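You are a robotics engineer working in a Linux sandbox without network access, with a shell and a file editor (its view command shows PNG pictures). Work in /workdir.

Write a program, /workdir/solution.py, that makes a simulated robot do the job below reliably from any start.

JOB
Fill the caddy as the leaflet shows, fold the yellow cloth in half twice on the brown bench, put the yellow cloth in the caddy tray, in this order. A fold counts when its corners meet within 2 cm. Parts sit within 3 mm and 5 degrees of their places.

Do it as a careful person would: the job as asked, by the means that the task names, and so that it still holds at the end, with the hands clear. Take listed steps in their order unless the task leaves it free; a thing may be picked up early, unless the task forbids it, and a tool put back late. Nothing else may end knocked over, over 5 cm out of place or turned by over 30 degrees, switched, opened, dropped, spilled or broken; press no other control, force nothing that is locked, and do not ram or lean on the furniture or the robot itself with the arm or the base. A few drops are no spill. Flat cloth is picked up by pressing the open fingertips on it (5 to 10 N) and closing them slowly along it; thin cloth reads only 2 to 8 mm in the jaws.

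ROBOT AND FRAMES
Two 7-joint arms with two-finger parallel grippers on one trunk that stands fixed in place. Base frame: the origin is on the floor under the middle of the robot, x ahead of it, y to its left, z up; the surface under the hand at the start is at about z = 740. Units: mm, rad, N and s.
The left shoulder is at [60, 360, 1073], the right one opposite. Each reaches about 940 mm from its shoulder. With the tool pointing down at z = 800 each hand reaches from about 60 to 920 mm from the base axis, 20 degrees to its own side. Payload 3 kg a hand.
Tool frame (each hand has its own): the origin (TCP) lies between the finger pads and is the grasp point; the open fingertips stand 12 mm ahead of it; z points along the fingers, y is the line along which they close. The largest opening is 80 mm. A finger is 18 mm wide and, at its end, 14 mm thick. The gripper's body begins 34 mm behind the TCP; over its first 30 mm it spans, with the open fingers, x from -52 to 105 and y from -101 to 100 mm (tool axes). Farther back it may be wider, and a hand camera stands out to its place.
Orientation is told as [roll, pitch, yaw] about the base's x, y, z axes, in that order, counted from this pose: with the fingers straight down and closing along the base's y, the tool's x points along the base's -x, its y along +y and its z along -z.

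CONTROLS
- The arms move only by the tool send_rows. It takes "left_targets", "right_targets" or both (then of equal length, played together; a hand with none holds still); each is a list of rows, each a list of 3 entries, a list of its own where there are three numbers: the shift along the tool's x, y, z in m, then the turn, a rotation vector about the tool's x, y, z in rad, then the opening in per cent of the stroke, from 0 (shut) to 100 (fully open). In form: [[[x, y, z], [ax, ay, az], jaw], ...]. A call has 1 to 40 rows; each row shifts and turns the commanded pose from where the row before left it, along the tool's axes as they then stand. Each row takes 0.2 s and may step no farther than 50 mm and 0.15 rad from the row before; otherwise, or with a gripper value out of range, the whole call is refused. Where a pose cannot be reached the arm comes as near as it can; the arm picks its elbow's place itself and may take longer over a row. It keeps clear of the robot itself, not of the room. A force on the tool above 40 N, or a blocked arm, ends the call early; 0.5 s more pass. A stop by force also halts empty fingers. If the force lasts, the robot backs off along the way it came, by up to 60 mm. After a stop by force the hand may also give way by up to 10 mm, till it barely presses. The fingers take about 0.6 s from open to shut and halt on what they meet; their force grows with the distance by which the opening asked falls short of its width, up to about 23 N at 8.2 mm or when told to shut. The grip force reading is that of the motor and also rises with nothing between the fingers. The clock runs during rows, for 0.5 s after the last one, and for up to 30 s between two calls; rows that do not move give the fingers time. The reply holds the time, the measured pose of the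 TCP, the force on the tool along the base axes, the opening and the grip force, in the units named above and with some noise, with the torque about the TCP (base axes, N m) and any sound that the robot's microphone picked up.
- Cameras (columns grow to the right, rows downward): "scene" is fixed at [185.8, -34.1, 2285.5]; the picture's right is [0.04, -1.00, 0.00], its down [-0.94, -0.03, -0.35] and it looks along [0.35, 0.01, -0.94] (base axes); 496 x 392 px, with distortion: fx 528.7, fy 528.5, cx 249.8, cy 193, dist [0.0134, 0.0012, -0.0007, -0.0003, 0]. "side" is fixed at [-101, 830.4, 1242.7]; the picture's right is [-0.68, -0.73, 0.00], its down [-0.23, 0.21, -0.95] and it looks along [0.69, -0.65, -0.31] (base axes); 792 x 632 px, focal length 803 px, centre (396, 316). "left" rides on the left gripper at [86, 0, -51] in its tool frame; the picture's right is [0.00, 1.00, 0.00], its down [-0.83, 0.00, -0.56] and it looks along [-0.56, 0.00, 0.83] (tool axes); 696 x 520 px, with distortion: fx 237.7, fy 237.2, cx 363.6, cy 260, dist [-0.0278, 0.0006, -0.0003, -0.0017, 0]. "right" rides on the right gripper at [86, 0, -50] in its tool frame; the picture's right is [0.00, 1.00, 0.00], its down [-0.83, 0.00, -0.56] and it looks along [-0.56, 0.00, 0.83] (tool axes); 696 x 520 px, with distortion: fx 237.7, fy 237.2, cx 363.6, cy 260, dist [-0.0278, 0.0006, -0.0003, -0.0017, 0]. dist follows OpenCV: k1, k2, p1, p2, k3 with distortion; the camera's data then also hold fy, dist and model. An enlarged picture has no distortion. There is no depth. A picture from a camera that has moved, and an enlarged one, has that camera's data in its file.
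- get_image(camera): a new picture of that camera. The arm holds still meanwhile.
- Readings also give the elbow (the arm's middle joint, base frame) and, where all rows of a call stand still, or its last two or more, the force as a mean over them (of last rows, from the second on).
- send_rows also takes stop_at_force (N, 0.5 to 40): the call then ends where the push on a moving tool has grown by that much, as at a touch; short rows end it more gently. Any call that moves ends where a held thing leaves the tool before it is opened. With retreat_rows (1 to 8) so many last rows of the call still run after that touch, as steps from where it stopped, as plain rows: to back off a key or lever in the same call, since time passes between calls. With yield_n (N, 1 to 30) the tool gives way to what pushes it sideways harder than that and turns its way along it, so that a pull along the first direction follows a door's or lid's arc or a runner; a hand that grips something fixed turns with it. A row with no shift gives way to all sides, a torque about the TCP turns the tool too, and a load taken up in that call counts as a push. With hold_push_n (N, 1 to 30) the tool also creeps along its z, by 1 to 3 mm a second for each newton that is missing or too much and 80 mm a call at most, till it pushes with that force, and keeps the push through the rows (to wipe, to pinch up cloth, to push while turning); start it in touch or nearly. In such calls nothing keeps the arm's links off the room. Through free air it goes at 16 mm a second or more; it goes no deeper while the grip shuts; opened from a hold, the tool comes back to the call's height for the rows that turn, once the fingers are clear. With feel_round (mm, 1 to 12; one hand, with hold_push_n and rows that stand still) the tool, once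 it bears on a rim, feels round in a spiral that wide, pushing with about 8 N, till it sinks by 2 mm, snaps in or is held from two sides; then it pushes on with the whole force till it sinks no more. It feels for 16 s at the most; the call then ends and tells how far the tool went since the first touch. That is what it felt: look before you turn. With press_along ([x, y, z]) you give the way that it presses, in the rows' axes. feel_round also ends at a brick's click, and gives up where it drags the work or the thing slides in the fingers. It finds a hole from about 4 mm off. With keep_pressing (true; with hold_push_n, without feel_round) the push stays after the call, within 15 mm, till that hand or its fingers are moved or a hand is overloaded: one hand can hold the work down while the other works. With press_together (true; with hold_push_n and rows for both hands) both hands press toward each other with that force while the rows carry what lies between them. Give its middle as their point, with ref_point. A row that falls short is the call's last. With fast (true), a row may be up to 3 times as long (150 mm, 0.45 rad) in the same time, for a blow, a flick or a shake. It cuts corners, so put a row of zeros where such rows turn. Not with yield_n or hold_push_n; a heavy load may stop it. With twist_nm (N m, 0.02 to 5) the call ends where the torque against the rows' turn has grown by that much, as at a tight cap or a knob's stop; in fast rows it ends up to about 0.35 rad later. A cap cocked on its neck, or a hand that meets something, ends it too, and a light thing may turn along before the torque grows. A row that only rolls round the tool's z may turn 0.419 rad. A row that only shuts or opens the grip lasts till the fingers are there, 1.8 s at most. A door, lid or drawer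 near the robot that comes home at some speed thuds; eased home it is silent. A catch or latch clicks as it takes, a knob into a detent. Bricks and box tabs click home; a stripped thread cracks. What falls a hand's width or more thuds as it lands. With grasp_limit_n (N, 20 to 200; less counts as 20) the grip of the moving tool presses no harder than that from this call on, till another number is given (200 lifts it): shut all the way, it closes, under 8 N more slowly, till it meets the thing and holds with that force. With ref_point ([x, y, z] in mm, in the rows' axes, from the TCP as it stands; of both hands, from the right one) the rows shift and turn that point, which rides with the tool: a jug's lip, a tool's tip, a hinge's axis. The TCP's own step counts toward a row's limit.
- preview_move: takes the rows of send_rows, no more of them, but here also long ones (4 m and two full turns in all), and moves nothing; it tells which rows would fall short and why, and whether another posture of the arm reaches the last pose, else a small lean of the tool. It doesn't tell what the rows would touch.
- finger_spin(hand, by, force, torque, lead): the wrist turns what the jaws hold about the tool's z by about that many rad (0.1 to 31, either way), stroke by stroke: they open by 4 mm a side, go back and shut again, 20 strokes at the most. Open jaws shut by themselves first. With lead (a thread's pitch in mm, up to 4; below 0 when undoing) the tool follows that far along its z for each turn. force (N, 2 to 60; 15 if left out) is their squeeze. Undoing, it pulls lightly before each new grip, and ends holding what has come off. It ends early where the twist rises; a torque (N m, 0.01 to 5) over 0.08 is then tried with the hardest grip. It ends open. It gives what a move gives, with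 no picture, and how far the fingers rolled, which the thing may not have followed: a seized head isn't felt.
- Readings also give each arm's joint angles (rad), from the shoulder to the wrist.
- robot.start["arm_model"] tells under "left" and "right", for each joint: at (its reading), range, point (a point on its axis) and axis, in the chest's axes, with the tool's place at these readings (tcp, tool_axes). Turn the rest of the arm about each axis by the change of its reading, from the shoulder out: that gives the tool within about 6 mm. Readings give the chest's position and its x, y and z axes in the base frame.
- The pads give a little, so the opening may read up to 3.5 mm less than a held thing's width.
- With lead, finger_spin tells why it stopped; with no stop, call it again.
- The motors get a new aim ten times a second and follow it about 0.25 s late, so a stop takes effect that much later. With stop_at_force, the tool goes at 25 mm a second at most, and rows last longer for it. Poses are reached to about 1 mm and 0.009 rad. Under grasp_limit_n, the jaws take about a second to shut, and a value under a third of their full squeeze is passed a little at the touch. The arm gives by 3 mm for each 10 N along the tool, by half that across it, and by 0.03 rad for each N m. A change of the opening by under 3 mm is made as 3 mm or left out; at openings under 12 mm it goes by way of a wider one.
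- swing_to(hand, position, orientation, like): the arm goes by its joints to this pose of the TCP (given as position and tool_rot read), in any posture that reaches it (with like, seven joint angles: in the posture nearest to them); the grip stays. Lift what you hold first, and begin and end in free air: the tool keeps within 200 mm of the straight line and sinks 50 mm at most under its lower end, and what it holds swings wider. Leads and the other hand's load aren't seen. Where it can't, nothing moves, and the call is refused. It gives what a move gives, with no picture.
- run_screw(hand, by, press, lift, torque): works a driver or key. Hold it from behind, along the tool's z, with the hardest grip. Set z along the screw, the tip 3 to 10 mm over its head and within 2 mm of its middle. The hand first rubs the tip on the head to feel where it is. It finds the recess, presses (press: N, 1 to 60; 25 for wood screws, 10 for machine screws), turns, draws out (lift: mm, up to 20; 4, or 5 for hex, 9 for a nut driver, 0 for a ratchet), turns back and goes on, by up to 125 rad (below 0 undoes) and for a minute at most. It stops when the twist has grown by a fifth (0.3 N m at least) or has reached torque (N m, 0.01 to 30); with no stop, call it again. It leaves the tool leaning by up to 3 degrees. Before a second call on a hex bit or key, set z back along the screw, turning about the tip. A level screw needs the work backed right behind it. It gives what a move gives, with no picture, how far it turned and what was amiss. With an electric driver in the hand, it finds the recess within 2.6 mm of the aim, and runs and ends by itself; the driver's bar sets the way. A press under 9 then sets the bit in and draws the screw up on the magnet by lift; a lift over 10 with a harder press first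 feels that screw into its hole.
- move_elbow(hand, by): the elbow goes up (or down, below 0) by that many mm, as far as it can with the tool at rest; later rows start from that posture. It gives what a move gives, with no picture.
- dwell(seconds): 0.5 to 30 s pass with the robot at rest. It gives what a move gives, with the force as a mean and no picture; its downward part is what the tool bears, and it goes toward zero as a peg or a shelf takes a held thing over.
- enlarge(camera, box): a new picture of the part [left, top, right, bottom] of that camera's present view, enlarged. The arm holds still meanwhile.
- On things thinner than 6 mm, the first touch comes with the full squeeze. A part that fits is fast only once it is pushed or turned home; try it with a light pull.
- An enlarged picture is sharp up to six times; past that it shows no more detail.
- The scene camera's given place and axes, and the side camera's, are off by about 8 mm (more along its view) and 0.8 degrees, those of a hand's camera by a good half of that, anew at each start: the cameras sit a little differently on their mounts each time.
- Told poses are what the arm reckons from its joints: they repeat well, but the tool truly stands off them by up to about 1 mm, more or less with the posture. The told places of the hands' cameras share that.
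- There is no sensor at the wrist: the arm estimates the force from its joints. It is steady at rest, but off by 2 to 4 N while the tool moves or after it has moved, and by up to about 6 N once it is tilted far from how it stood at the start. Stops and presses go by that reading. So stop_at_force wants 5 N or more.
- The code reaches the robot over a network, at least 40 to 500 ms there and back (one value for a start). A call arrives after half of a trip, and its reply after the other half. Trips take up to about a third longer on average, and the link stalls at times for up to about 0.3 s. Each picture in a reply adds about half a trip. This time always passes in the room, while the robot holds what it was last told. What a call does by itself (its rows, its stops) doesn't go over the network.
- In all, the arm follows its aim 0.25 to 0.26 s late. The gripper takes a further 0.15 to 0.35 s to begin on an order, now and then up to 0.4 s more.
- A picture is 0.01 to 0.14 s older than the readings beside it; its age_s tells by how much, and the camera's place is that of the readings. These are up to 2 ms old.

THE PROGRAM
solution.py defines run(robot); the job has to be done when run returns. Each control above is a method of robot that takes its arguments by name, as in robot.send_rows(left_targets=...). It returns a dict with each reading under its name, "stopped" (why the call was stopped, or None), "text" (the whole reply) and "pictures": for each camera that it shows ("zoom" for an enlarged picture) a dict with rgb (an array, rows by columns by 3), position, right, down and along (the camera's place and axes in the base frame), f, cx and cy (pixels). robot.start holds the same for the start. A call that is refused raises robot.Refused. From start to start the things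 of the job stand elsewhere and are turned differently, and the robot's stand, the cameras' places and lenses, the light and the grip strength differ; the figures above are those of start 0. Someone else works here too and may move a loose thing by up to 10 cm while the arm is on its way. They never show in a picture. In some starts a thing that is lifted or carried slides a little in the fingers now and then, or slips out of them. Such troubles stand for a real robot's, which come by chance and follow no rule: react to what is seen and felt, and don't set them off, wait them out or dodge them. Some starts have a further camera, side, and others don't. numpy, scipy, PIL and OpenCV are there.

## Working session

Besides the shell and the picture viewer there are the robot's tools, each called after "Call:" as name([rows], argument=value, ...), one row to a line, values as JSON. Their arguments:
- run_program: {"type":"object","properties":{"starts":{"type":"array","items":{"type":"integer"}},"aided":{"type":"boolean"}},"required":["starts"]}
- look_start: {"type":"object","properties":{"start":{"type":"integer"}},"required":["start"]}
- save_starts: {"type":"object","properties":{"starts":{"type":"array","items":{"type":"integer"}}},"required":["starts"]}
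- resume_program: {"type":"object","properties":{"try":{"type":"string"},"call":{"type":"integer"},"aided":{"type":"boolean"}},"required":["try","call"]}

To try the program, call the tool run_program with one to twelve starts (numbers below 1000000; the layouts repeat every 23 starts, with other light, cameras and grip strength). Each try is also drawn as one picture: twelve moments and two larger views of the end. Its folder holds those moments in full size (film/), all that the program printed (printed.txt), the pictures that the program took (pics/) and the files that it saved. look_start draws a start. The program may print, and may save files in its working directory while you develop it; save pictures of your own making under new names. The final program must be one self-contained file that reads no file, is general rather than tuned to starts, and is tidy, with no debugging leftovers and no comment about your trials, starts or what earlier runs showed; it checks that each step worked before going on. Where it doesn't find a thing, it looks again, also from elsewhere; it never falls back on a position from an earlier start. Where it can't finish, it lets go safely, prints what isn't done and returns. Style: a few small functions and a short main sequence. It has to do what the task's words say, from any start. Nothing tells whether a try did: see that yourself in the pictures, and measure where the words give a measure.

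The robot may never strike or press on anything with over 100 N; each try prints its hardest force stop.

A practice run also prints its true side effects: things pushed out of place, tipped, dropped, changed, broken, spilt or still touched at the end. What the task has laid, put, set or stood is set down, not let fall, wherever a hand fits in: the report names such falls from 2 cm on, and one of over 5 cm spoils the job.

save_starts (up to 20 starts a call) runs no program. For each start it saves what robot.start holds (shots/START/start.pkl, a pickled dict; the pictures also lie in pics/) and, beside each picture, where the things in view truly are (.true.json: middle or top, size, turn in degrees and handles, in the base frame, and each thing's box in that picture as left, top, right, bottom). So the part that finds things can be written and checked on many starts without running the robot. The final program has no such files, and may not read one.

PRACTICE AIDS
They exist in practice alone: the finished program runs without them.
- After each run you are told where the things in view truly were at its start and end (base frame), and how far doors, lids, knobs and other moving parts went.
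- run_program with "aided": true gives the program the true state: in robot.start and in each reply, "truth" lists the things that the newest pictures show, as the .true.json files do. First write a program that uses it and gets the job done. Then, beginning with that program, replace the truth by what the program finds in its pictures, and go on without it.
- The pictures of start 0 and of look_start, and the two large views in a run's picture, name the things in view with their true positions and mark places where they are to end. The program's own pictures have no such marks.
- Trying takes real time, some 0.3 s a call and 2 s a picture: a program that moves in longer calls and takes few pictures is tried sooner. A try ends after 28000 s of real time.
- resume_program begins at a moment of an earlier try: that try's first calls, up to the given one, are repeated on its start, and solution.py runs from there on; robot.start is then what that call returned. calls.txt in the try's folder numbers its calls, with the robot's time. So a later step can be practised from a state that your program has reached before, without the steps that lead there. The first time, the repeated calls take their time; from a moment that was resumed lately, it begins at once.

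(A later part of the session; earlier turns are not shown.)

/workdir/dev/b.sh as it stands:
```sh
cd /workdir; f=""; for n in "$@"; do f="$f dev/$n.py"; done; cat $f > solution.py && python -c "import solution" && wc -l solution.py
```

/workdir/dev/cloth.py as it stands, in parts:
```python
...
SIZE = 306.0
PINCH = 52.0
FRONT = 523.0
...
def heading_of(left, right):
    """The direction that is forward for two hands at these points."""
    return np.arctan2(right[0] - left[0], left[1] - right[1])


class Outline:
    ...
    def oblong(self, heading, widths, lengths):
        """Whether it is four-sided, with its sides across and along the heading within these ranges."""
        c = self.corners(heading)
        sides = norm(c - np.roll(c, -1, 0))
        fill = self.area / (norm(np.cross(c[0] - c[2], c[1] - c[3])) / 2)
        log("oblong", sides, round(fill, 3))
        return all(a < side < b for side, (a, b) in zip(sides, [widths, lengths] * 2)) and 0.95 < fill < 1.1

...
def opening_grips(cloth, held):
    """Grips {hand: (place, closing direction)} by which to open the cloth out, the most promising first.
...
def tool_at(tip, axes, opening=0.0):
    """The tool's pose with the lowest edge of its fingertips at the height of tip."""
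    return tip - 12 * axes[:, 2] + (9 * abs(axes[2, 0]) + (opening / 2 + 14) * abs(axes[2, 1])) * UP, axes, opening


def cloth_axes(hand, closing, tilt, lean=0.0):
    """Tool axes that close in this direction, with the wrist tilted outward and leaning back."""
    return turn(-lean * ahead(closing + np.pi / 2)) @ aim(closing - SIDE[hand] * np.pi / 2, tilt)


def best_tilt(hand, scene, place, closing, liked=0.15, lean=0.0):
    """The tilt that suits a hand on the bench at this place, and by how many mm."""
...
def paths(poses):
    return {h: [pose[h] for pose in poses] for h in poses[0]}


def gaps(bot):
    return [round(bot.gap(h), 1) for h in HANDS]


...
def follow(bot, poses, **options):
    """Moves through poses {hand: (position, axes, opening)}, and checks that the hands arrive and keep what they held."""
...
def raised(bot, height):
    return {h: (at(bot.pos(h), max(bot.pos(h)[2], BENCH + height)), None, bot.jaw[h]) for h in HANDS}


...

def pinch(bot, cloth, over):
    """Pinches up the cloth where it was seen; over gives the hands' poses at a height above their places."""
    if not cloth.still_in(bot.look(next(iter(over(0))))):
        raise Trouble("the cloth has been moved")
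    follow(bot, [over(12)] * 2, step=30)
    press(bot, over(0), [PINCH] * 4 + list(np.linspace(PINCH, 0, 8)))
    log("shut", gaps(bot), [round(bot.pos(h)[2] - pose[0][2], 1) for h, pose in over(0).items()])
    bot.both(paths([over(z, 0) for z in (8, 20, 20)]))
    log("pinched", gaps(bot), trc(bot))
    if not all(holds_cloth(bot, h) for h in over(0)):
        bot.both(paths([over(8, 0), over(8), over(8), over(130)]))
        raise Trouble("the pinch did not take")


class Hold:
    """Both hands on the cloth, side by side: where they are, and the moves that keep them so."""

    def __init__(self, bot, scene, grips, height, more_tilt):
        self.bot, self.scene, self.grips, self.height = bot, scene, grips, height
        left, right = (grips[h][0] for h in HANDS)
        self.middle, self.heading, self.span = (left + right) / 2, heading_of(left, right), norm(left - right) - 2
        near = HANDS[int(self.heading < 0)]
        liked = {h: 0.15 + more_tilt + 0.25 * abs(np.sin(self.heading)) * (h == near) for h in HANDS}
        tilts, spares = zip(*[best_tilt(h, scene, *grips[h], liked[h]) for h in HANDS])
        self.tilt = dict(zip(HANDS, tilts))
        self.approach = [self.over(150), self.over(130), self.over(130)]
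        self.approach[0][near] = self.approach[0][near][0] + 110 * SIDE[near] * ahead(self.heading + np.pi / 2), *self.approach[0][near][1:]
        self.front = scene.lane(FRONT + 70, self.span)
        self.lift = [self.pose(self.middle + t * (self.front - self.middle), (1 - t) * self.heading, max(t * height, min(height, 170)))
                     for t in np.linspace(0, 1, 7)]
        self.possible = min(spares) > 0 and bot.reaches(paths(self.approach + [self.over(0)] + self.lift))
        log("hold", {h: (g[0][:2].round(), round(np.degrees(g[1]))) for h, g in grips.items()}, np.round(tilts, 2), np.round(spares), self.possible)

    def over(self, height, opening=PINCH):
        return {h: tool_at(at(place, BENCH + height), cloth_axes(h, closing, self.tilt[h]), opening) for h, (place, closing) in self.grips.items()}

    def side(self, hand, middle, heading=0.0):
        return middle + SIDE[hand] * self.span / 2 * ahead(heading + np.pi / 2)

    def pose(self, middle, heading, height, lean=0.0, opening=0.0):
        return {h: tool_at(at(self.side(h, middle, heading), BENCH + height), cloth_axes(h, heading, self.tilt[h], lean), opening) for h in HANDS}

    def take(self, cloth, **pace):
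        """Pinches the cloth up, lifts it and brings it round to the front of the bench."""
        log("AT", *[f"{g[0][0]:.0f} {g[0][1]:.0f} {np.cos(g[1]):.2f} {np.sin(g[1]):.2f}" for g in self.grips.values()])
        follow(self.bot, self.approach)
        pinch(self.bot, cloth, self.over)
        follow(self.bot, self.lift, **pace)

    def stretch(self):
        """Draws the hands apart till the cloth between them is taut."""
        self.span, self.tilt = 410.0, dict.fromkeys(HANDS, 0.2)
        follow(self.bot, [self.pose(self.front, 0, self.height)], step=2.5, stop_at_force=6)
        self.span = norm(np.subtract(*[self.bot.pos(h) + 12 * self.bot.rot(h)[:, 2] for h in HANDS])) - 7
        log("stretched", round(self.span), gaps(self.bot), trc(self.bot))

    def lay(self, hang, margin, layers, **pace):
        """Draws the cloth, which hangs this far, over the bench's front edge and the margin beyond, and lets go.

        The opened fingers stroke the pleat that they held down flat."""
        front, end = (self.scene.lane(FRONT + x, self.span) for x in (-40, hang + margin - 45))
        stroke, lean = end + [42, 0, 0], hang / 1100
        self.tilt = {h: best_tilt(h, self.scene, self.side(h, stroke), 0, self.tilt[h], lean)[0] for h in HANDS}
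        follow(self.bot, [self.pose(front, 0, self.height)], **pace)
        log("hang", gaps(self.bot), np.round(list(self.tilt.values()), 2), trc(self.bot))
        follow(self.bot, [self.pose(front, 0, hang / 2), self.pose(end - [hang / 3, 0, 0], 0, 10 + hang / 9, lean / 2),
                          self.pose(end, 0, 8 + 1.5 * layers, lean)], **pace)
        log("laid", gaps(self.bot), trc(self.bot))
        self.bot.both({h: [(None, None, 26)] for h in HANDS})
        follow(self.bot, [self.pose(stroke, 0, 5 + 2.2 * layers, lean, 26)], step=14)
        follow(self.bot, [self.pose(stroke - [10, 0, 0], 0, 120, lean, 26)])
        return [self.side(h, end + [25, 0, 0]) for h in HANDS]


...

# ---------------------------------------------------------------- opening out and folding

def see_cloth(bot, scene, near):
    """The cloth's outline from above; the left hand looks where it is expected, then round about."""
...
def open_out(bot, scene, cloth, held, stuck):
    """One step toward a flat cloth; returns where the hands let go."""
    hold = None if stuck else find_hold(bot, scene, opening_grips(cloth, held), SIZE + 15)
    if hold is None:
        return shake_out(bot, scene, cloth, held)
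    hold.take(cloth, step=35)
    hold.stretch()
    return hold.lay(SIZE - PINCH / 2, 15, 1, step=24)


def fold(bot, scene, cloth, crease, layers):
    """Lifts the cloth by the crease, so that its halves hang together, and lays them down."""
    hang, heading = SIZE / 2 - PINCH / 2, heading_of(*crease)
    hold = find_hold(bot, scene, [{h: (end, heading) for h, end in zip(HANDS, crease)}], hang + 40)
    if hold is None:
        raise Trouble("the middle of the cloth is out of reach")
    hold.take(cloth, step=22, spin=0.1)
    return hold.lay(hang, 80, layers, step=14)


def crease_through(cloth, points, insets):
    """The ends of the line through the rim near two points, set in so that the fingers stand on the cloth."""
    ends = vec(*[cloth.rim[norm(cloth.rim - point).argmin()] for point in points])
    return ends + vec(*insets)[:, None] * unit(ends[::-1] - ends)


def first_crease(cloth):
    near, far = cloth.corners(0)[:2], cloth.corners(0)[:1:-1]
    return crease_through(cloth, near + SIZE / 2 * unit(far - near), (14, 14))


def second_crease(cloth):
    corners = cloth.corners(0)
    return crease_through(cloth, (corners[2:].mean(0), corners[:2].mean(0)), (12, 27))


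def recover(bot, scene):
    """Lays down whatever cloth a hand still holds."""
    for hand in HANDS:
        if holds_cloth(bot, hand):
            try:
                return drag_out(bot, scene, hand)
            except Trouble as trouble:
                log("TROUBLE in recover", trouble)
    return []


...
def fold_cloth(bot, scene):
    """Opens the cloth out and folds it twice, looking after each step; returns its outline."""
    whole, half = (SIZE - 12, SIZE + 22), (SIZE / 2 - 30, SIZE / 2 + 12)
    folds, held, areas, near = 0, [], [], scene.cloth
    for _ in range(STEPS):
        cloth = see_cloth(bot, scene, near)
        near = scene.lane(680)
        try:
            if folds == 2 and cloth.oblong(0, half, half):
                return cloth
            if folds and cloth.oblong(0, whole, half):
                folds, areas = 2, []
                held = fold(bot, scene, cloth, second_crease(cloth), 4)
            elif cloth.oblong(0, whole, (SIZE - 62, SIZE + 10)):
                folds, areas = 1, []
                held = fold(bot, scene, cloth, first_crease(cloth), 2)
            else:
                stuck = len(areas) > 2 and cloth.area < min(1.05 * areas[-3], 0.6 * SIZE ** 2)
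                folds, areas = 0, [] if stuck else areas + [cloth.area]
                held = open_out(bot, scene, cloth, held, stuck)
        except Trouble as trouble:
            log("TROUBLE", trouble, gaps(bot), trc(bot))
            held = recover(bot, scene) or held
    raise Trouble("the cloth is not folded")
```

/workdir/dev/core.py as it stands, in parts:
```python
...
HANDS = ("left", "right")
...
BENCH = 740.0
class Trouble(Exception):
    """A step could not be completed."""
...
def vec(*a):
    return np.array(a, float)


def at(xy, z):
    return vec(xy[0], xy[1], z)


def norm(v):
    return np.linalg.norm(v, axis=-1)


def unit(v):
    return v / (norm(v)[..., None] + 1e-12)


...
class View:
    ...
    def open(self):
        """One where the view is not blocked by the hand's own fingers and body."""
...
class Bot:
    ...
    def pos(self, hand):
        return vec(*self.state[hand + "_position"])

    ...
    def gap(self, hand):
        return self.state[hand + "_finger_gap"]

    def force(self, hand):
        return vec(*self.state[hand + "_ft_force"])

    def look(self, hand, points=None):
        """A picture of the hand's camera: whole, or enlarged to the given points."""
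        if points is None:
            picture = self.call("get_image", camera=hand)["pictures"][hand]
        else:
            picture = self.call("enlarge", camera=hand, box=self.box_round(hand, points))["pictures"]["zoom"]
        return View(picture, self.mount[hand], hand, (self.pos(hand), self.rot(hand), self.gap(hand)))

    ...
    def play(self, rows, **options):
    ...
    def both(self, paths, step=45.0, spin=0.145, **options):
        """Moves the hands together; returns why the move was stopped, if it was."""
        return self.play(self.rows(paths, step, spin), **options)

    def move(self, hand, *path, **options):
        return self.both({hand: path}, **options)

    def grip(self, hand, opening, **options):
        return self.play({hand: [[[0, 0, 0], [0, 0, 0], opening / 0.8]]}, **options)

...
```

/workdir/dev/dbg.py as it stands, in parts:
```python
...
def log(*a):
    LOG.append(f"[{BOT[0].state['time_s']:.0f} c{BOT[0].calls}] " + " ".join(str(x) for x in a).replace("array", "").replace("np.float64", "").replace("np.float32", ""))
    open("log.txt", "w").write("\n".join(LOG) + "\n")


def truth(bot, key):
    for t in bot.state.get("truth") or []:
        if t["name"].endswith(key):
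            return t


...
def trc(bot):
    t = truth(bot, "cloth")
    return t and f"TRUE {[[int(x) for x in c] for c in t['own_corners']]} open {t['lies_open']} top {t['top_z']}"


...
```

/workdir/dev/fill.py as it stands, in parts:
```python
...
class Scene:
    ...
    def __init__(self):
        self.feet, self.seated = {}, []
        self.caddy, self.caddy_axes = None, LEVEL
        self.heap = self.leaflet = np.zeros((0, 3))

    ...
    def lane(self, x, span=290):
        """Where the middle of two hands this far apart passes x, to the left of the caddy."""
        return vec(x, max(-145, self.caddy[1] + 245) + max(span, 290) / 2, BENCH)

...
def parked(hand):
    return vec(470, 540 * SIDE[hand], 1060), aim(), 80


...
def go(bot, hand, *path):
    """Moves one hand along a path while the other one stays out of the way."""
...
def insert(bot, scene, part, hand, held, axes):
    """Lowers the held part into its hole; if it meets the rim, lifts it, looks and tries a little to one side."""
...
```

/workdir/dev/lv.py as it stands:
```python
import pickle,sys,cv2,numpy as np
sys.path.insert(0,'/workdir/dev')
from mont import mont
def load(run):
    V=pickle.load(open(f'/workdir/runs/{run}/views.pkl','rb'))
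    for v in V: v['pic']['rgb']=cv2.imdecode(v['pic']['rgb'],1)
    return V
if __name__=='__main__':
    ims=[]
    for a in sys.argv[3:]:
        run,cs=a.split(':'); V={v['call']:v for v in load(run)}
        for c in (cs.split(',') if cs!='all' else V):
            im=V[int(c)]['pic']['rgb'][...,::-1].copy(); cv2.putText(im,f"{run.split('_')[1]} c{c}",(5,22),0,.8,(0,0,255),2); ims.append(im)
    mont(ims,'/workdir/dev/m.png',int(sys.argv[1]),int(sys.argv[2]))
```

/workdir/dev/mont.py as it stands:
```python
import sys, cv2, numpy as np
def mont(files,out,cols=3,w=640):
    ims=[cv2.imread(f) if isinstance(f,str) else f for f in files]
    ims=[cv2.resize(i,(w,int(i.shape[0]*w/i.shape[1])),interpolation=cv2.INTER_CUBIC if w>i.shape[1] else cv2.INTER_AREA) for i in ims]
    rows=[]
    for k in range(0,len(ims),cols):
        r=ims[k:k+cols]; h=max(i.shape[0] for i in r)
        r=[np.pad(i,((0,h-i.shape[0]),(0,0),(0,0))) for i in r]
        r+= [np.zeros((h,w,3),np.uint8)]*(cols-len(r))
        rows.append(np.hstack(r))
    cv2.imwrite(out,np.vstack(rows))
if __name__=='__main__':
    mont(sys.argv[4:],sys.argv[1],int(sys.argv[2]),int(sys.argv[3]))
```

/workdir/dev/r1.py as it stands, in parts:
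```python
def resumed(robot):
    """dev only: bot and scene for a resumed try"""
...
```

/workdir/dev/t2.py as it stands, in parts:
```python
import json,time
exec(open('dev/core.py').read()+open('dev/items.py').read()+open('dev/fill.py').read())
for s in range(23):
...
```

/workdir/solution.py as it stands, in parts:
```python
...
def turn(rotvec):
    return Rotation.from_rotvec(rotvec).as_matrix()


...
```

```bash
cd /workdir; sed -n 88,96p runs/017_start1/calls.txt; cat > dev/c8.py <<'E'


MOUNT = {'left': [-0.4671, 4.2579, -4.5575, -0.0025, 0.0033, -0.005], 'right': [2.49, -2.19, 1.07, -0.007, 0.002, 0.002]}
CADDY_Y = -170


def cs(bot):
    bot.look("right")
    return vec(*truth(bot, "cloth")["own_corners"])


def run(robot):
    bot, scene = resumed(robot)
    follow(bot, [{"left": parked("left")}])
    for w, push, tilt, n, x in ((78, 10, 0.35, 10, 571), (78, 25, 0.35, 10, 571), (78, 4, 0.35, 10, 571), (78, 10, 0.0, 10, 565), (52, 28, 0.0, 8, 565), (78, 10, 0.35, 2, 571)):
        def over(z, o=w):
            return {"right": tool_at(vec(x, 227, BENCH + z), cloth_axes("right", -np.pi / 2, tilt), o)}
        follow(bot, [over(130), over(130)])
        c0 = cs(bot)
        follow(bot, [over(12), over(12)])
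        bot.play({"right": [[[0, 0, 0], [0, 0, 0], o / 0.8] for o in [w] * 4 + list(np.linspace(w, 0, n))]}, hold_push_n=push)
        g0, z0 = bot.gap("right"), bot.pos("right")[2] - over(0)["right"][0][2]
        c1 = cs(bot)
        bot.both(paths([over(z, 0) for z in (8, 20, 20)]))
        c2 = cs(bot)
        log(w, push, tilt, n, "gap", g0, bot.gap("right"), "z", round(z0, 1), "y0", c0[:, 1], "dy", (c1 - c0)[:, 1], (c2 - c0)[:, 1])
        bot.both(paths([over(z, 0) for z in (10, 3)]))
        bot.play({"right": [[[0, 0, 0], [0, 0, 0], o / 0.8] for o in [0, 0] + list(np.linspace(0, 80, 8))]}, hold_push_n=push)
        bot.both(paths([over(z, 80) for z in (10, 130)]))
E
sh dev/b.sh core items fill cloth r1 c8 dbg
```

```text
88 171.6 s send_rows
89 173.6 s send_rows
90 178.3 s send_rows
91 181.9 s send_rows
92 182.0 s get_image
93 182.2 s enlarge
94 182.4 s preview_move
95 188.6 s send_rows
96 188.7 s get_image
1426 solution.py
```

Call:
resume_program(try="runs/017_start1", call=92, aided=true)

```text
start 1: the program ran to its end; ended at 290 s after 62 calls; force stops 0; side effects: ck oil on the floor; ck brush on the floor; ck pen on the floor; ck filler on the floor; ck graphite on the floor; picture: runs/018_start1/film.png
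truly, at the start (base frame, mm): door oil bottle middle [587.0, 335.0, 790.0], turned 36.0 degrees; round wax brush middle [849.0, 415.0, 800.0], turned -83.0 degrees; touch-up pen middle [739.0, 313.0, 796.0], turned -101.0 degrees; small wax tin middle [785.0, 642.0, 761.0], turned 128.0 degrees; filler stick middle [945.0, 463.0, 779.0], turned -108.0 degrees; lock graphite puffer middle [665.0, 331.0, 788.0], turned -121.0 degrees; yellow cloth middle [746.0, 227.0, 760.0], its own corners [[691.0, 232.0, 741.0], [744.0, 120.0, 741.0], [753.0, 212.0, 796.0], [802.0, 356.0, 741.0]], 25% lying open; brown bench top [871.0, 150.0, 740.0], turned -90.0 degrees; caddy tray top [790.0, -170.0, 748.0], turned -90.0 degrees; plywood caddy middle [730.0, -170.0, 762.0], turned -90.0 degrees
truly, at the end (base frame, mm): door oil bottle middle [292.0, 572.0, 20.0], turned 84.0 degrees; round wax brush middle [481.0, 565.0, 11.0], turned -88.0 degrees; small wax tin middle [785.0, 642.0, 761.0], turned 128.0 degrees; yellow cloth middle [600.0, 207.0, 744.0], its own corners [[579.0, 38.0, 741.0], [565.0, 56.0, 754.0], [496.0, 340.0, 727.0], [511.0, 343.0, 741.0]], 48% lying open; brown bench top [871.0, 150.0, 740.0], turned -90.0 degrees; caddy tray top [790.0, -170.0, 748.0], turned -90.0 degrees; plywood caddy middle [730.0, -170.0, 762.0], turned -90.0 degrees
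```

```bash
cd /workdir && cut -c1-230 runs/018_start1/log.txt
```

```text
[198 c9] 78 10 0.35 10 gap 4.2 4.2 z 2.7 y0 [ 66.  69. 384. 383.] dy [ 27.  37. -42. -42.] [ 16.  25. -45. -44.]
[212 c19] 78 25 0.35 10 gap 12.9 4.2 z 2.8 y0 [ 51.  63. 369. 363.] dy [ 38.  44. -31. -29.] [ 25.  30. -54. -32.]
[232 c29] 78 4 0.35 10 gap 5.0 5.0 z 3.0 y0 [ 47.  66. 357. 358.] dy [ 30.  33. -42. -20.] [ 29.  31. -44. -22.]
[253 c39] 78 10 0.0 10 gap 4.2 4.2 z 2.8 y0 [ 53.  72. 358. 364.] dy [ 40.  39. -45. -44.] [ 38.  35. -49. -49.]
[268 c49] 52 28 0.0 8 gap 5.6 3.1 z 2.6 y0 [ 64.  80. 357. 356.] dy [ 12.  12. -32. -18.] [  8.  12. -47. -21.]
[283 c59] 78 10 0.35 2 gap 3.6 3.4 z 2.4 y0 [ 36.  53. 330. 331.] dy [ 34.  37. -28. -17.] [ 32.  35. -37. -18.]
[290 c62] real 364
```

```bash
cd /workdir; python - <<'E'
s=open('dev/cloth.py').read()
s=s.replace('''def pinch(bot, cloth, over):
    """Pinches up the cloth where it was seen; over gives the hands' poses at a height above their places."""
''','''def pinch(bot, cloth, over, width=PINCH):
    """Pinches up the cloth where it was seen; over gives the hands' poses at a height above their places."""
''')
s=s.replace("[PINCH] * 4 + list(np.linspace(PINCH, 0, 8))","[width] * 4 + list(np.linspace(width, 0, int(width / 6.5)))")
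s=s.replace('''    def __init__(self, bot, scene, grips, height, more_tilt):
        self.bot, self.scene, self.grips, self.height = bot, scene, grips, height
''','''    def __init__(self, bot, scene, grips, drop, width, more_tilt):
        self.bot, self.scene, self.grips, self.width, self.hang = bot, scene, grips, width, drop - width / 2
''')
s=s.replace("scene.lane(FRONT + 70, self.span)\n","scene.lane(FRONT + 70, max(self.span, 290))\n")
s=s.replace("max(t * height, min(height, 170)))","max(t * self.hang, min(self.hang, 130)) + 40)")
s=s.replace('''    def over(self, height, opening=PINCH):
        return {h: tool_at(at(place, BENCH + height), cloth_axes(h, closing, self.tilt[h]), opening) for h, (place, closing) in self.grips.items()}''','''    def over(self, height, opening=None):
        opening = self.width if opening is None else opening
        return {h: tool_at(at(place, BENCH + height), cloth_axes(h, closing, self.tilt[h]), opening) for h, (place, closing) in self.grips.items()}''')
s=s.replace("pinch(self.bot, cloth, self.over)","pinch(self.bot, cloth, self.over, self.width)")
s=s.replace("[self.pose(self.front, 0, self.height)], step=2.5","[self.pose(self.front, 0, self.hang + 40)], step=2.5")
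s=s.replace('''        log("stretched"''','''        self.front = self.scene.lane(FRONT + 70, self.span)
        log("stretched"''')
a=s.index('    def lay(self'); b=s.index('# ---------------------------------------------------------------- opening out')
s=s[:a]+'''    def lay(self, margin, layers, **pace):
        """Draws the hanging cloth over the bench's front edge and the margin beyond, and lets go.

        The opened fingers stroke the pleat that they held down flat."""
        hang, lean = self.hang, self.hang / 1100
        front, late, end, stroke = (vec(FRONT + x, self.front[1], 0) for x in (
            -40, hang * 2 / 3 + margin, hang + margin, hang + margin + self.width / 2 + 16))
        self.tilt = {h: best_tilt(h, self.scene, self.side(h, stroke), 0, self.tilt[h], lean)[0] for h in HANDS}
        follow(self.bot, [self.pose(front, 0, hang + 40)], **pace)
        log("hang", gaps(self.bot), np.round(list(self.tilt.values()), 2), trc(self.bot))
        follow(self.bot, [self.pose(front, 0, hang / 2), self.pose(late, 0, 10 + hang / 9, lean / 2), self.pose(end, 0, 8 + 1.5 * layers, lean)], **pace)
        log("laid", gaps(self.bot), trc(self.bot))
        self.bot.both({h: [(None, None, 26)] for h in HANDS})
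        self.bot.both(paths([self.pose(stroke, 0, 5 + 2.2 * layers, lean, 26)]), step=14)
        follow(self.bot, [raised(self.bot, 140)])
        return [self.side(h, end + [25, 0, 0]) for h in HANDS]


def find_hold(bot, scene, choices, drop, width):
    """A hold with the first of these grips that both hands can take, or None.

    width is what the fingers pinch up, and drop how much cloth there is below the grips."""
    holds = (Hold(bot, scene, grips, drop, width, more_tilt) for grips in choices for more_tilt in (0.0, 0.2))
    return next((hold for hold in holds if hold.possible), None)


'''+s[b:]
s=s.replace("opening_grips(cloth, held), SIZE + 15)","opening_grips(cloth, held), SIZE, PINCH)")
s=s.replace("return hold.lay(SIZE - PINCH / 2, 15, 1, step=24)","return hold.lay(-30, 1, step=24)")
a=s.index('def fold(bot'); b=s.index('def crease_through')
s=s[:a]+'''def fold(bot, scene, cloth, crease, layers):
    """Lifts the cloth by the crease, so that its halves hang together, and lays them down. Two layers need a wider pinch than one."""
    grips = {h: (end, heading_of(*crease)) for h, end in zip(HANDS, crease)}
    hold = find_hold(bot, scene, [grips], SIZE / 2, PINCH * (layers + 1) / 2)
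    if hold is None:
        raise Trouble("the middle of the cloth is out of reach")
    hold.take(cloth, step=22, spin=0.1)
    return hold.lay(35, 2 * layers, step=14)


'''+s[b:]
s=s.replace("second_crease(cloth), 4)","second_crease(cloth), 2)").replace("first_crease(cloth), 2)","first_crease(cloth), 1)").replace("(12, 27)","(12, 24)")
open('dev/cloth.py','w').write(s)
s=open('dev/fill.py').read()
s=s.replace("+ max(span, 290) / 2, BENCH)","+ span / 2, BENCH)")
open('dev/fill.py','w').write(s)
E
cat > dev/c7.py <<'E'


MOUNT = {'left': [-0.4671, 4.2579, -4.5575, -0.0025, 0.0033, -0.005], 'right': [2.49, -2.19, 1.07, -0.007, 0.002, 0.002]}
CADDY_Y = -170


def run(robot):
    bot, scene = resumed(robot)
    cloth = see_cloth(bot, scene, scene.lane(640))
    fold(bot, scene, cloth, second_crease(cloth), 2)
    cloth = see_cloth(bot, scene, scene.lane(640))
    cloth.oblong(0, (0,1), (0,1))
    log("FOLDED", trc(bot))
E
sh dev/b.sh core items fill cloth r1 c7 dbg
```

```text
1414 solution.py
```

Call:
resume_program(try="runs/017_start1", call=92, aided=true)

```text
start 1: the program ran to its end; ended at 224 s after 20 calls; force stops 0; side effects: ck oil on the floor; ck brush on the floor; ck pen on the floor; ck filler on the floor; ck graphite on the floor; picture: runs/019_start1/film.png
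truly, at the start (base frame, mm): door oil bottle middle [587.0, 335.0, 790.0], turned 36.0 degrees; round wax brush middle [849.0, 415.0, 800.0], turned -83.0 degrees; touch-up pen middle [739.0, 313.0, 796.0], turned -101.0 degrees; small wax tin middle [785.0, 642.0, 761.0], turned 128.0 degrees; filler stick middle [945.0, 463.0, 779.0], turned -108.0 degrees; lock graphite puffer middle [665.0, 331.0, 788.0], turned -121.0 degrees; yellow cloth middle [746.0, 227.0, 760.0], its own corners [[691.0, 232.0, 741.0], [744.0, 120.0, 741.0], [753.0, 212.0, 796.0], [802.0, 356.0, 741.0]], 25% lying open; brown bench top [871.0, 150.0, 740.0], turned -90.0 degrees; caddy tray top [790.0, -170.0, 748.0], turned -90.0 degrees; plywood caddy middle [730.0, -170.0, 762.0], turned -90.0 degrees
truly, at the end (base frame, mm): door oil bottle middle [292.0, 572.0, 20.0], turned 84.0 degrees; round wax brush middle [481.0, 565.0, 11.0], turned -88.0 degrees; small wax tin middle [785.0, 642.0, 761.0], turned 128.0 degrees; lock graphite puffer middle [-143.0, 1057.0, 12.0], turned -58.0 degrees; yellow cloth middle [652.0, 195.0, 746.0], its own corners [[602.0, 100.0, 743.0], [609.0, 103.0, 741.0], [602.0, 109.0, 744.0], [575.0, 130.0, 741.0]], 28% lying open; brown bench top [871.0, 150.0, 740.0], turned -90.0 degrees; caddy tray top [790.0, -170.0, 748.0], turned -90.0 degrees
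```

```bash
cd /workdir && cut -c1-230 runs/019_start1/log.txt; tail -3 runs/019_start1/calls.txt
```

```text
[183 c4] SEEN 0.55 True TRUE [[552, 66, 741], [550, 69, 754], [553, 384, 742], [556, 383, 741]] open 0.51 top 754.0
[183 c4] hold {'left': (([692., 223.]), -92), 'right': (([569., 229.]), -92)} [0.15 0.35] [18 18] True
[183 c4] AT 692 223 -0.04 -1.00 569 229 -0.04 -1.00
[191 c6] still 0.9990148 1015
[197 c8] shut [2.8, 13.2] [(1.4), (2.8)]
[198 c9] pinched [2.8, 4.5] TRUE [[549, 89, 741], [550, 96, 754], [549, 342, 741], [563, 359, 741]] open 0.41 top 777.0
[207 c11] hang [2.8, 4.2] [0.15 0.35] TRUE [[478, 129, 759], [508, 131, 765], [475, 130, 785], [463, 158, 753]] open 0.09 top 916.0
[212 c12] laid [2.8, 4.5] TRUE [[563, 117, 743], [571, 120, 741], [558, 131, 744], [534, 155, 741]] open 0.25 top 778.0
[224 c19] SEEN 0.3 True TRUE [[602, 100, 743], [609, 103, 741], [602, 109, 744], [575, 130, 741]] open 0.28 top 767.0
[224 c19] oblong [172.58 162.43 152.44 152.58] 1.088
[224 c19] FOLDED TRUE [[602, 100, 743], [609, 103, 741], [602, 109, 744], [575, 130, 741]] open 0.28 top 767.0
[224 c19] real 140
110 223.8 s send_rows
111 223.8 s get_image
112 224.1 s enlarge
```

```bash
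cd /workdir && python dev/lv.py 2 900 019_start1:6,19; ls runs/019_start1/film
```

```text
00_182s.png
01_182s.png
02_193s.png
03_193s.png
04_193s.png
05_205s.png
06_205s.png
07_216s.png
08_216s.png
09_216s.png
10_224s.png
11_224s.png
```

View /workdir/dev/m.png

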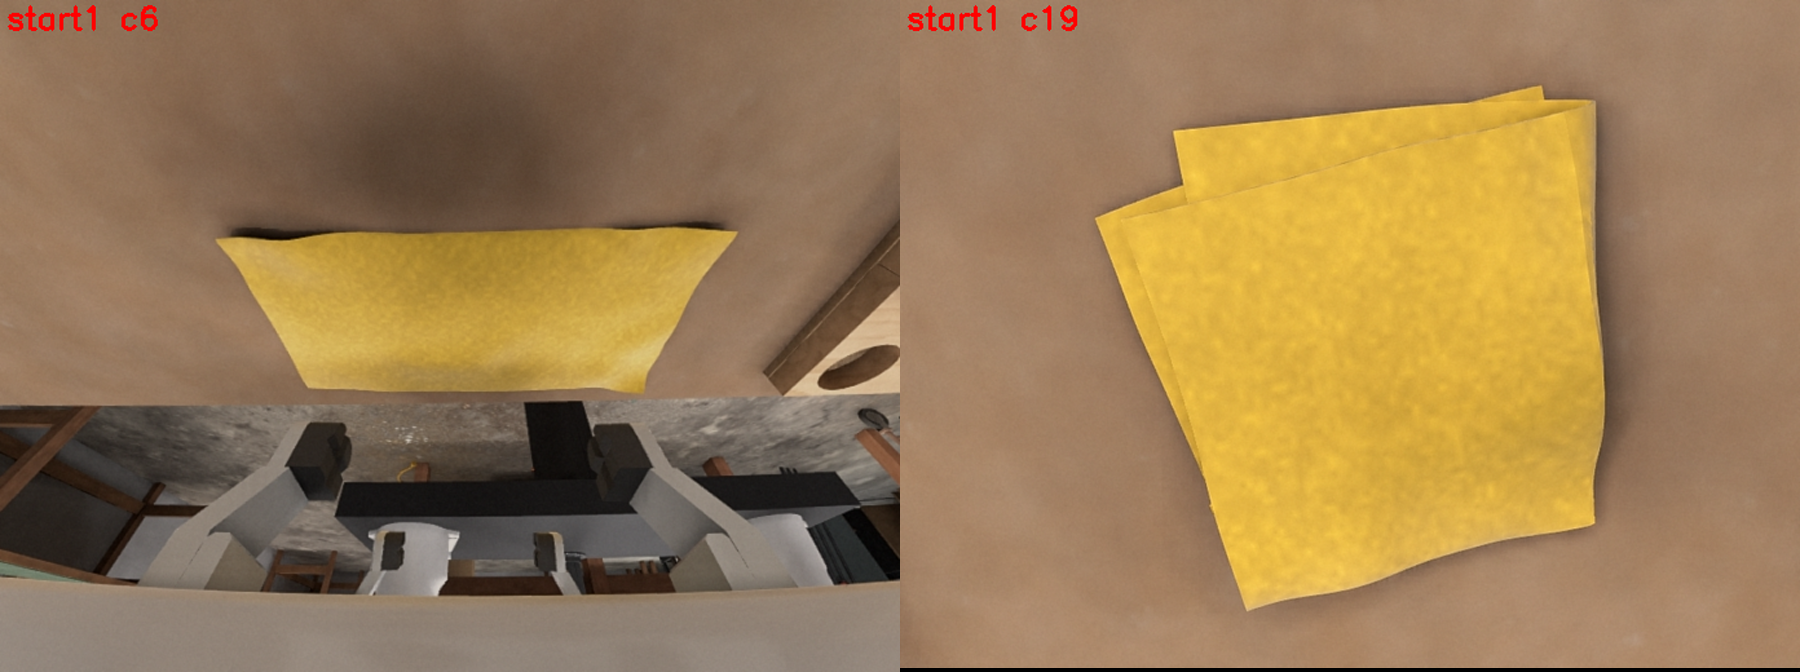

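```bash
cd /workdir; python - <<'E'
s=open('dev/cloth.py').read()
a=s.index('def fold(bot'); b=s.index('def recover')
s=s[:a]+'''def on_rim(cloth, points):
    return vec(*[cloth.rim[norm(cloth.rim - point).argmin()] for point in points])


def first_fold(bot, scene, cloth):
    """Lifts the cloth by its middle line, so that the halves hang together, and lays them with their open edge just over the bench's."""
    near, far = cloth.corners(0)[:2], cloth.corners(0)[:1:-1]
    ends = on_rim(cloth, near + SIZE / 2 * unit(far - near))
    grips = {h: (end, heading_of(*ends)) for h, end in zip(HANDS, ends + 14 * unit(ends[::-1] - ends))}
    hold = find_hold(bot, scene, [grips], SIZE / 2, PINCH)
    if hold is None:
        raise Trouble("the middle of the cloth is out of reach")
    hold.take(cloth, step=22, spin=0.1)
    return hold.lay(-7, 2, step=14)


def second_fold(bot, scene, cloth):
    """Folds the doubled cloth likewise, along the bench's edge.

    Pinching would slide the layers of the open edge apart, so the right hand takes that by its faces, where it overhangs."""
    corners = cloth.corners(0)
    closed, opened = on_rim(cloth, (corners[2:].mean(0), corners[:2].mean(0)))
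    way = unit(closed - opened)
    pleat, clip = closed - 20 * way, opened + (FRONT - 3 - opened[0]) / way[0] * way
    axes = {"left": cloth_axes("left", heading_of(pleat, clip), 0.15), "right": cloth_axes("right", 0, 0, np.radians(60))}
    hang = (SIZE - PINCH) / 2
    log("second", closed, opened)

    def left(x, y, z, opening=0.0):
        return tool_at(at(pleat, BENCH) + [x, y, z], axes["left"], opening)

    def right(x, y, z, opening=0.0):
        return at(clip, BENCH) + [x, y, z] - 12 * axes["right"][:, 2], axes["right"], opening

    follow(bot, [{"right": right(-90, -60, 110, 60)}])
    follow(bot, [{"left": left(0, 0, z, PINCH), "right": right(-45, 0, 8, 60)} for z in (130, 130)])
    follow(bot, [{"right": right(0, 0, 2, 60)}] * 2, step=15)
    bot.look("right")
    bot.move("right", *[(None, None, opening) for opening in (45, 30, 20, 10, 0)])
    bot.grip("right", 0)
    bot.look("right")
    log("clip", gaps(bot), bot.force("right"), trc(bot))
    pinch(bot, cloth, lambda z, opening=PINCH: {"left": left(0, 0, z, opening)})
    follow(bot, [{"left": left(x - 2, y, z), "right": right(x, y, z + 17)} for x, y, z in ((0, 0, 30), (30, 0, hang + 30), (30, -130, hang + 30))], step=18)
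    bot.look("right")
    log("hang", gaps(bot), trc(bot))
    follow(bot, [{"left": left(28, y, z), "right": right(30, y + lead, z + up)} for y, z, lead, up in (
        (-120, hang + 8, 0, 17), (-40, hang - 25, 6, 16), (50, 14, 17, 10))], step=12)
    bot.look("right")
    log("laid", gaps(bot), trc(bot))
    bot.both({"left": [(None, None, 26)], "right": [(None, None, 14)]})
    bot.both({"left": [left(28, 92, 20, 26), left(28, 92, 140, 26)], "right": [right(-30, 67, 24, 14), right(-60, 67, 140, 14)]}, step=14)
    return []


'''+s[b:]
s=s.replace("fold(bot, scene, cloth, second_crease(cloth), 2)","second_fold(bot, scene, cloth)").replace("fold(bot, scene, cloth, first_crease(cloth), 1)","first_fold(bot, scene, cloth)")
open('dev/cloth.py','w').write(s)
s=open('dev/c7.py').read()
s=s.replace("    fold(bot, scene, cloth, second_crease(cloth), 2)\n","    first_fold(bot, scene, cloth)\n    cloth = see_cloth(bot, scene, scene.lane(600))\n    second_fold(bot, scene, cloth)\n")
open('dev/c7.py','w').write(s)
E
sh dev/b.sh core items fill cloth r1 c7 dbg
```

```text
1445 solution.py
```

Call:
resume_program(try="runs/013_start1", call=71, aided=true)

```text
start 1: the program ran to its end; ended at 238 s after 43 calls; force stops 0; side effects: ck oil on the floor; ck brush on the floor; ck pen on the floor; ck filler on the floor; ck graphite on the floor; picture: runs/020_start1/film.png
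truly, at the start (base frame, mm): door oil bottle middle [587.0, 335.0, 790.0], turned 36.0 degrees; round wax brush middle [849.0, 415.0, 800.0], turned -83.0 degrees; touch-up pen middle [739.0, 313.0, 796.0], turned -101.0 degrees; small wax tin middle [785.0, 642.0, 761.0], turned 128.0 degrees; filler stick middle [945.0, 463.0, 779.0], turned -108.0 degrees; lock graphite puffer middle [665.0, 331.0, 788.0], turned -121.0 degrees; yellow cloth middle [746.0, 227.0, 760.0], its own corners [[691.0, 232.0, 741.0], [744.0, 120.0, 741.0], [753.0, 212.0, 796.0], [802.0, 356.0, 741.0]], 25% lying open; brown bench top [871.0, 150.0, 740.0], turned -90.0 degrees; caddy tray top [790.0, -170.0, 748.0], turned -90.0 degrees; plywood caddy middle [730.0, -170.0, 762.0], turned -90.0 degrees
truly, at the end (base frame, mm): door oil bottle middle [292.0, 572.0, 20.0], turned 84.0 degrees; round wax brush middle [481.0, 565.0, 11.0], turned -88.0 degrees; small wax tin middle [785.0, 642.0, 761.0], turned 128.0 degrees; lock graphite puffer middle [-143.0, 1057.0, 12.0], turned -58.0 degrees; yellow cloth middle [603.0, 233.0, 744.0], its own corners [[530.0, 149.0, 741.0], [530.0, 150.0, 748.0], [509.0, 199.0, 741.0], [516.0, 188.0, 741.0]], 30% lying open; brown bench top [871.0, 150.0, 740.0], turned -90.0 degrees; caddy tray top [790.0, -170.0, 748.0], turned -90.0 degrees
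```

```bash
cd /workdir && cut -c1-230 runs/020_start1/log.txt; tail -3 runs/020_start1/calls.txt
```

```text
[145 c6] SEEN 0.93 True TRUE [[798, 14, 747], [568, 0, 754], [551, 313, 741], [785, 324, 745]] open 0.87 top 754.0
[145 c6] hold {'left': (([707., 304.]), 3), 'right': (([722.,  17.]), 3)} [ 0.15 -0.15] [18. 17.] True
[145 c6] AT 707 304 1.00 0.06 722 17 1.00 0.06
[150 c8] still 1.0 1412
[158 c10] shut [2.5, 2.5] [(1.4), (1.7)]
[159 c11] pinched [2.5, 2.5] TRUE [[778, 12, 745], [592, 2, 754], [571, 315, 741], [761, 320, 746]] open 0.75 top 773.0
[165 c13] hang [2.5, 2.5] [ 0.15 -0.15] TRUE [[486, 65, 770], [466, 68, 771], [479, 381, 769], [511, 377, 773]] open 0.11 top 926.0
[170 c14] laid [2.8, 2.8] TRUE [[515, 66, 741], [511, 69, 754], [511, 383, 739], [529, 382, 741]] open 0.47 top 773.0
[183 c21] SEEN 0.56 True TRUE [[515, 66, 741], [511, 70, 754], [517, 385, 740], [530, 382, 741]] open 0.52 top 757.0
[183 c21] second [670.32 221.81 742.  ] [507.22 228.35 742.  ]
[200 c28] clip [52.1, 2.8] [ 3.5 -0.2  4.3] TRUE [[514, 67, 741], [510, 71, 753], [517, 385, 740], [530, 382, 741]] open 0.52 top 757.0
[200 c29] still 1.0 979
[210 c31] shut [7.3, 2.8] [(1.5)]
[211 c32] pinched [4.5, 2.8] TRUE [[533, 71, 741], [531, 74, 755], [533, 382, 742], [540, 380, 741]] open 0.48 top 773.0
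[216 c34] hang [4.5, 2.8] TRUE [[526, 72, 781], [522, 54, 795], [523, 108, 779], [531, 109, 774]] open 0.1 top 919.0
[221 c36] laid [4.5, 2.8] TRUE [[527, 149, 741], [527, 150, 748], [510, 199, 741], [517, 187, 741]] open 0.28 top 776.0
[238 c42] SEEN 0.31 True TRUE [[530, 149, 741], [530, 150, 748], [509, 199, 741], [516, 188, 741]] open 0.3 top 760.0
[238 c42] oblong [181.27 155.27 162.39 160.66] 1.082
[238 c42] FOLDED TRUE [[530, 149, 741], [530, 150, 748], [509, 199, 741], [516, 188, 741]] open 0.3 top 760.0
[238 c42] real 276
112 237.5 s send_rows
113 237.6 s get_image
114 237.8 s enlarge
```

```bash
cd /workdir && python - <<'E'
import sys; sys.path.insert(0,'dev')
from lv import *
print([v['call'] for v in load('020_start1')])
E
python dev/lv.py 3 630 020_start1:21,25,28,34,36,42
```

```text
[5, 6, 8, 20, 21, 25, 28, 29, 34, 36, 41, 42]
```

View /workdir/dev/m.png

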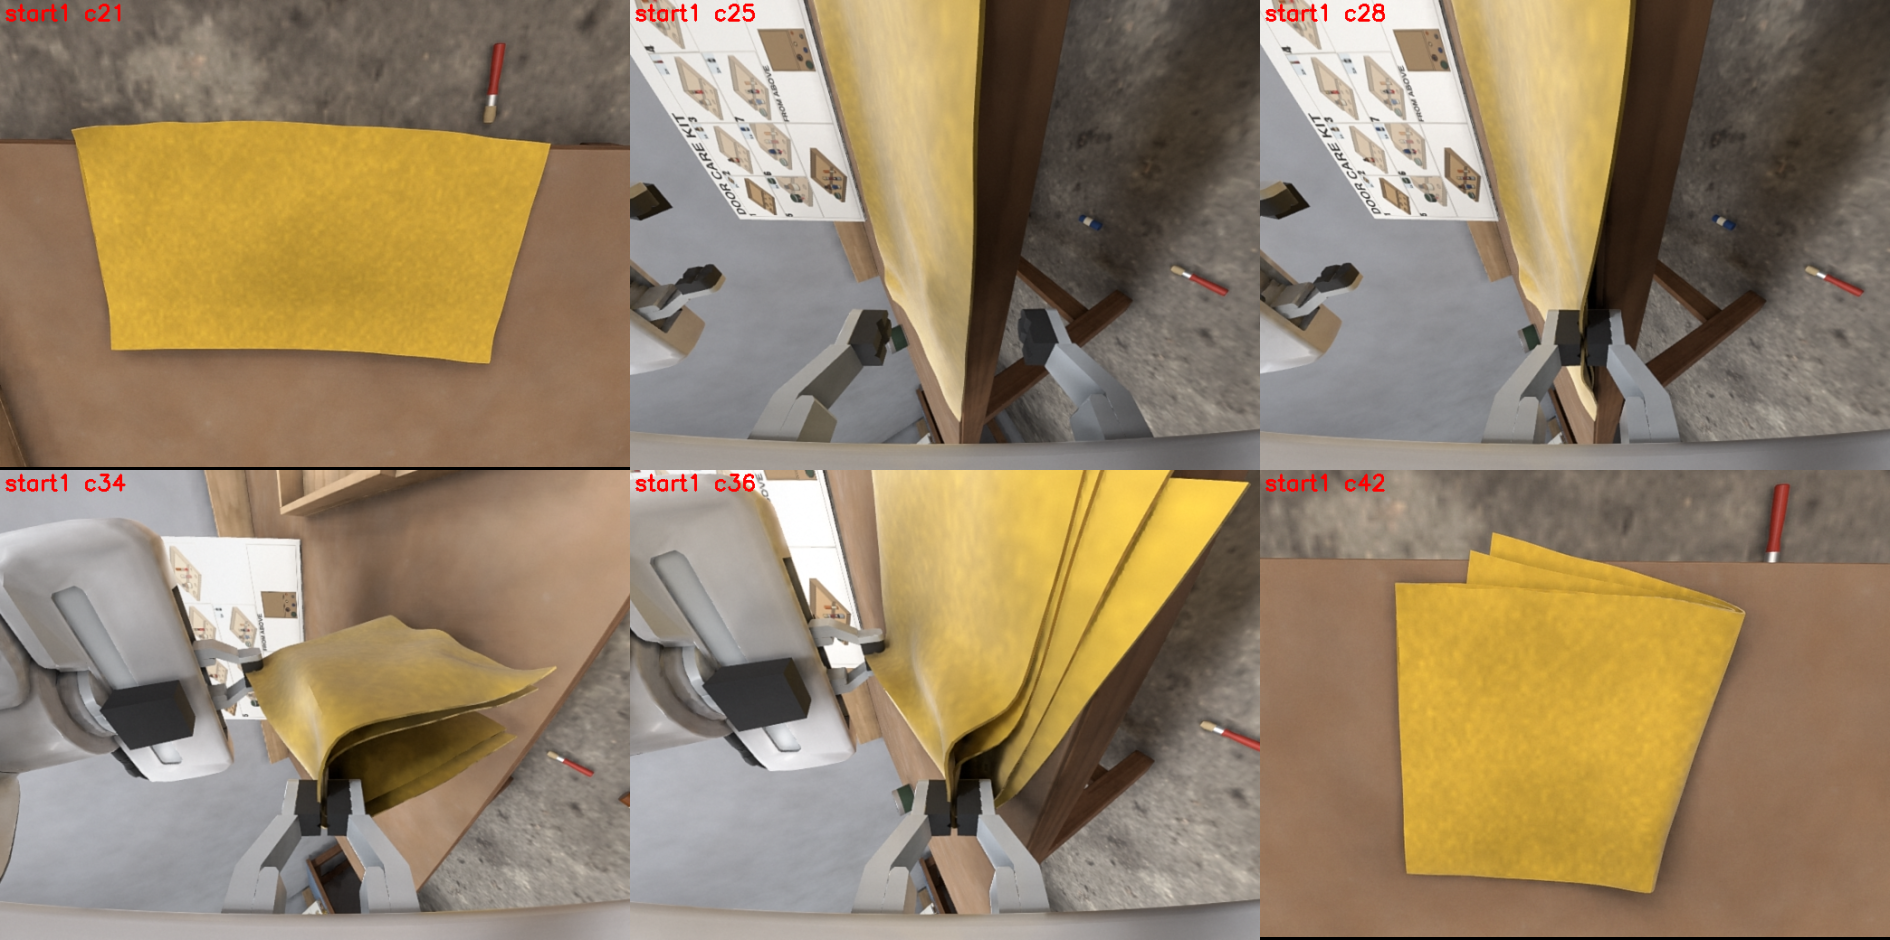

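```bash
cd /workdir && sed -n 91,94p runs/020_start1/calls.txt; python - <<'E'
s=open('dev/cloth.py').read()
a=s.index('    def right(x, y, z, opening=0.0):'); b=s.index('def recover')
s=s[:a]+'''    def right(x, y, z, opening=0.0, rolled=0.0):
        axes = turn([rolled * np.pi / 2, 0, 0]) @ cloth_axes("right", 0, 0, np.radians(60 + 30 * min(1, 2 * rolled)))
        return at(clip, BENCH) + [x, y, z] - 12 * axes[:, 2], axes, opening

    follow(bot, [{"right": right(-90, -60, 110, 60)}])
    follow(bot, [{"left": left(0, 0, z, PINCH), "right": right(-45, 0, 8, 60)} for z in (130, 130)])
    follow(bot, [{"right": right(0, 0, 2, 60)}] * 2, step=15)
    bot.move("right", *[(None, None, opening) for opening in (45, 30, 20, 10, 0)])
    bot.grip("right", 0)
    log("clip", gaps(bot), bot.force("right"), trc(bot))
    pinch(bot, cloth, lambda z, opening=PINCH: {"left": left(0, 0, z, opening)})
    follow(bot, [{"left": left(x - 1, y, z), "right": right(x, y, z + 17)} for x, y, z in ((0, 0, 30), (32, 0, hang + 30), (32, 130, hang + 30))], step=18)
    bot.look("right")
    log("hang", gaps(bot), trc(bot))
    follow(bot, [{"left": left(31, y, z), "right": right(32, y - 17 * np.sin(rolled * np.pi / 2), z + 17 * np.cos(rolled * np.pi / 2) + 4 * rolled, 0, rolled)}
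                 for y, z, rolled in ((120, hang + 8, 0), (80, hang - 6, 0.15), (40, hang - 25, 0.35), (10, 66, 0.65), (-20, 30, 0.95), (-50, 14, 1))], step=12)
    bot.look("right")
    log("laid", gaps(bot), trc(bot))
    bot.both({"left": [(None, None, 26)], "right": [(None, None, 14)]})
    bot.both({"left": [left(31, -92, 20, 26), left(31, -92, 140, 26)], "right": [right(-30, -67, 18, 14, 1), right(-60, -67, 140, 14, 1)]}, step=14)
    return []


'''+s[b:]
s=s.replace('''    axes = {"left": cloth_axes("left", heading_of(pleat, clip), 0.15), "right": cloth_axes("right", 0, 0, np.radians(60))}
''','').replace('''axes["left"], opening)''','''cloth_axes("left", heading_of(pleat, clip), 0.15), opening)''')
open('dev/cloth.py','w').write(s)
s=open('dev/c7.py').read()
s=s.replace("    cloth = see_cloth(bot, scene, scene.lane(640))\n    first_fold(bot, scene, cloth)\n","")
open('dev/c7.py','w').write(s)
E
sh dev/b.sh core items fill cloth r1 c7 dbg; python - <<'E'
import sys; sys.path.insert(0,'/workdir')
from solution import *
for r in (0,.35,1): print(r,(turn([r * np.pi / 2, 0, 0]) @ cloth_axes("right", 0, 0, np.radians(60 + 30 * min(1, 2 * r)))).T.round(2).tolist())
E
```

```text
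91 183.0 s send_rows
92 183.1 s get_image
93 183.3 s enlarge
94 188.5 s send_rows
1441 solution.py
0 [[-0.0, -1.0, 0.0], [-0.5, 0.0, -0.87], [0.87, -0.0, -0.5]]
0.35 [[-0.0, -0.85, -0.52], [-0.16, 0.52, -0.84], [0.99, 0.08, -0.13]]
1 [[-0.0, -0.0, -1.0], [-0.0, 1.0, -0.0], [1.0, 0.0, -0.0]]
```

Call:
resume_program(try="runs/020_start1", call=92, aided=true)

```text
start 1: the program ran to its end; ended at 224 s after 16 calls; force stops 0; side effects: ck oil on the floor; ck brush on the floor; ck pen on the floor; ck filler on the floor; ck graphite on the floor; ck cloth is still touched; picture: runs/021_start1/film.png
truly, at the start (base frame, mm): door oil bottle middle [587.0, 335.0, 790.0], turned 36.0 degrees; round wax brush middle [849.0, 415.0, 800.0], turned -83.0 degrees; touch-up pen middle [739.0, 313.0, 796.0], turned -101.0 degrees; small wax tin middle [785.0, 642.0, 761.0], turned 128.0 degrees; filler stick middle [945.0, 463.0, 779.0], turned -108.0 degrees; lock graphite puffer middle [665.0, 331.0, 788.0], turned -121.0 degrees; yellow cloth middle [746.0, 227.0, 760.0], its own corners [[691.0, 232.0, 741.0], [744.0, 120.0, 741.0], [753.0, 212.0, 796.0], [802.0, 356.0, 741.0]], 25% lying open; brown bench top [871.0, 150.0, 740.0], turned -90.0 degrees; caddy tray top [790.0, -170.0, 748.0], turned -90.0 degrees; plywood caddy middle [730.0, -170.0, 762.0], turned -90.0 degrees
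truly, at the end (base frame, mm): door oil bottle middle [292.0, 572.0, 20.0], turned 84.0 degrees; round wax brush middle [481.0, 565.0, 11.0], turned -88.0 degrees; small wax tin middle [785.0, 642.0, 761.0], turned 128.0 degrees; lock graphite puffer middle [-143.0, 1057.0, 12.0], turned -58.0 degrees; yellow cloth middle [609.0, 239.0, 755.0], its own corners [[531.0, 275.0, 741.0], [528.0, 246.0, 741.0], [521.0, 313.0, 743.0], [526.0, 311.0, 741.0]], 26% lying open; brown bench top [871.0, 150.0, 740.0], turned -90.0 degrees; caddy tray top [790.0, -170.0, 748.0], turned -90.0 degrees; leaflet middle [1034.0, 186.0, 873.0], turned -94.0 degrees; plywood caddy middle [730.0, -170.0, 762.0], turned -90.0 degrees
opped}")
<run_path>.Trouble: a hand did not get there: None
```

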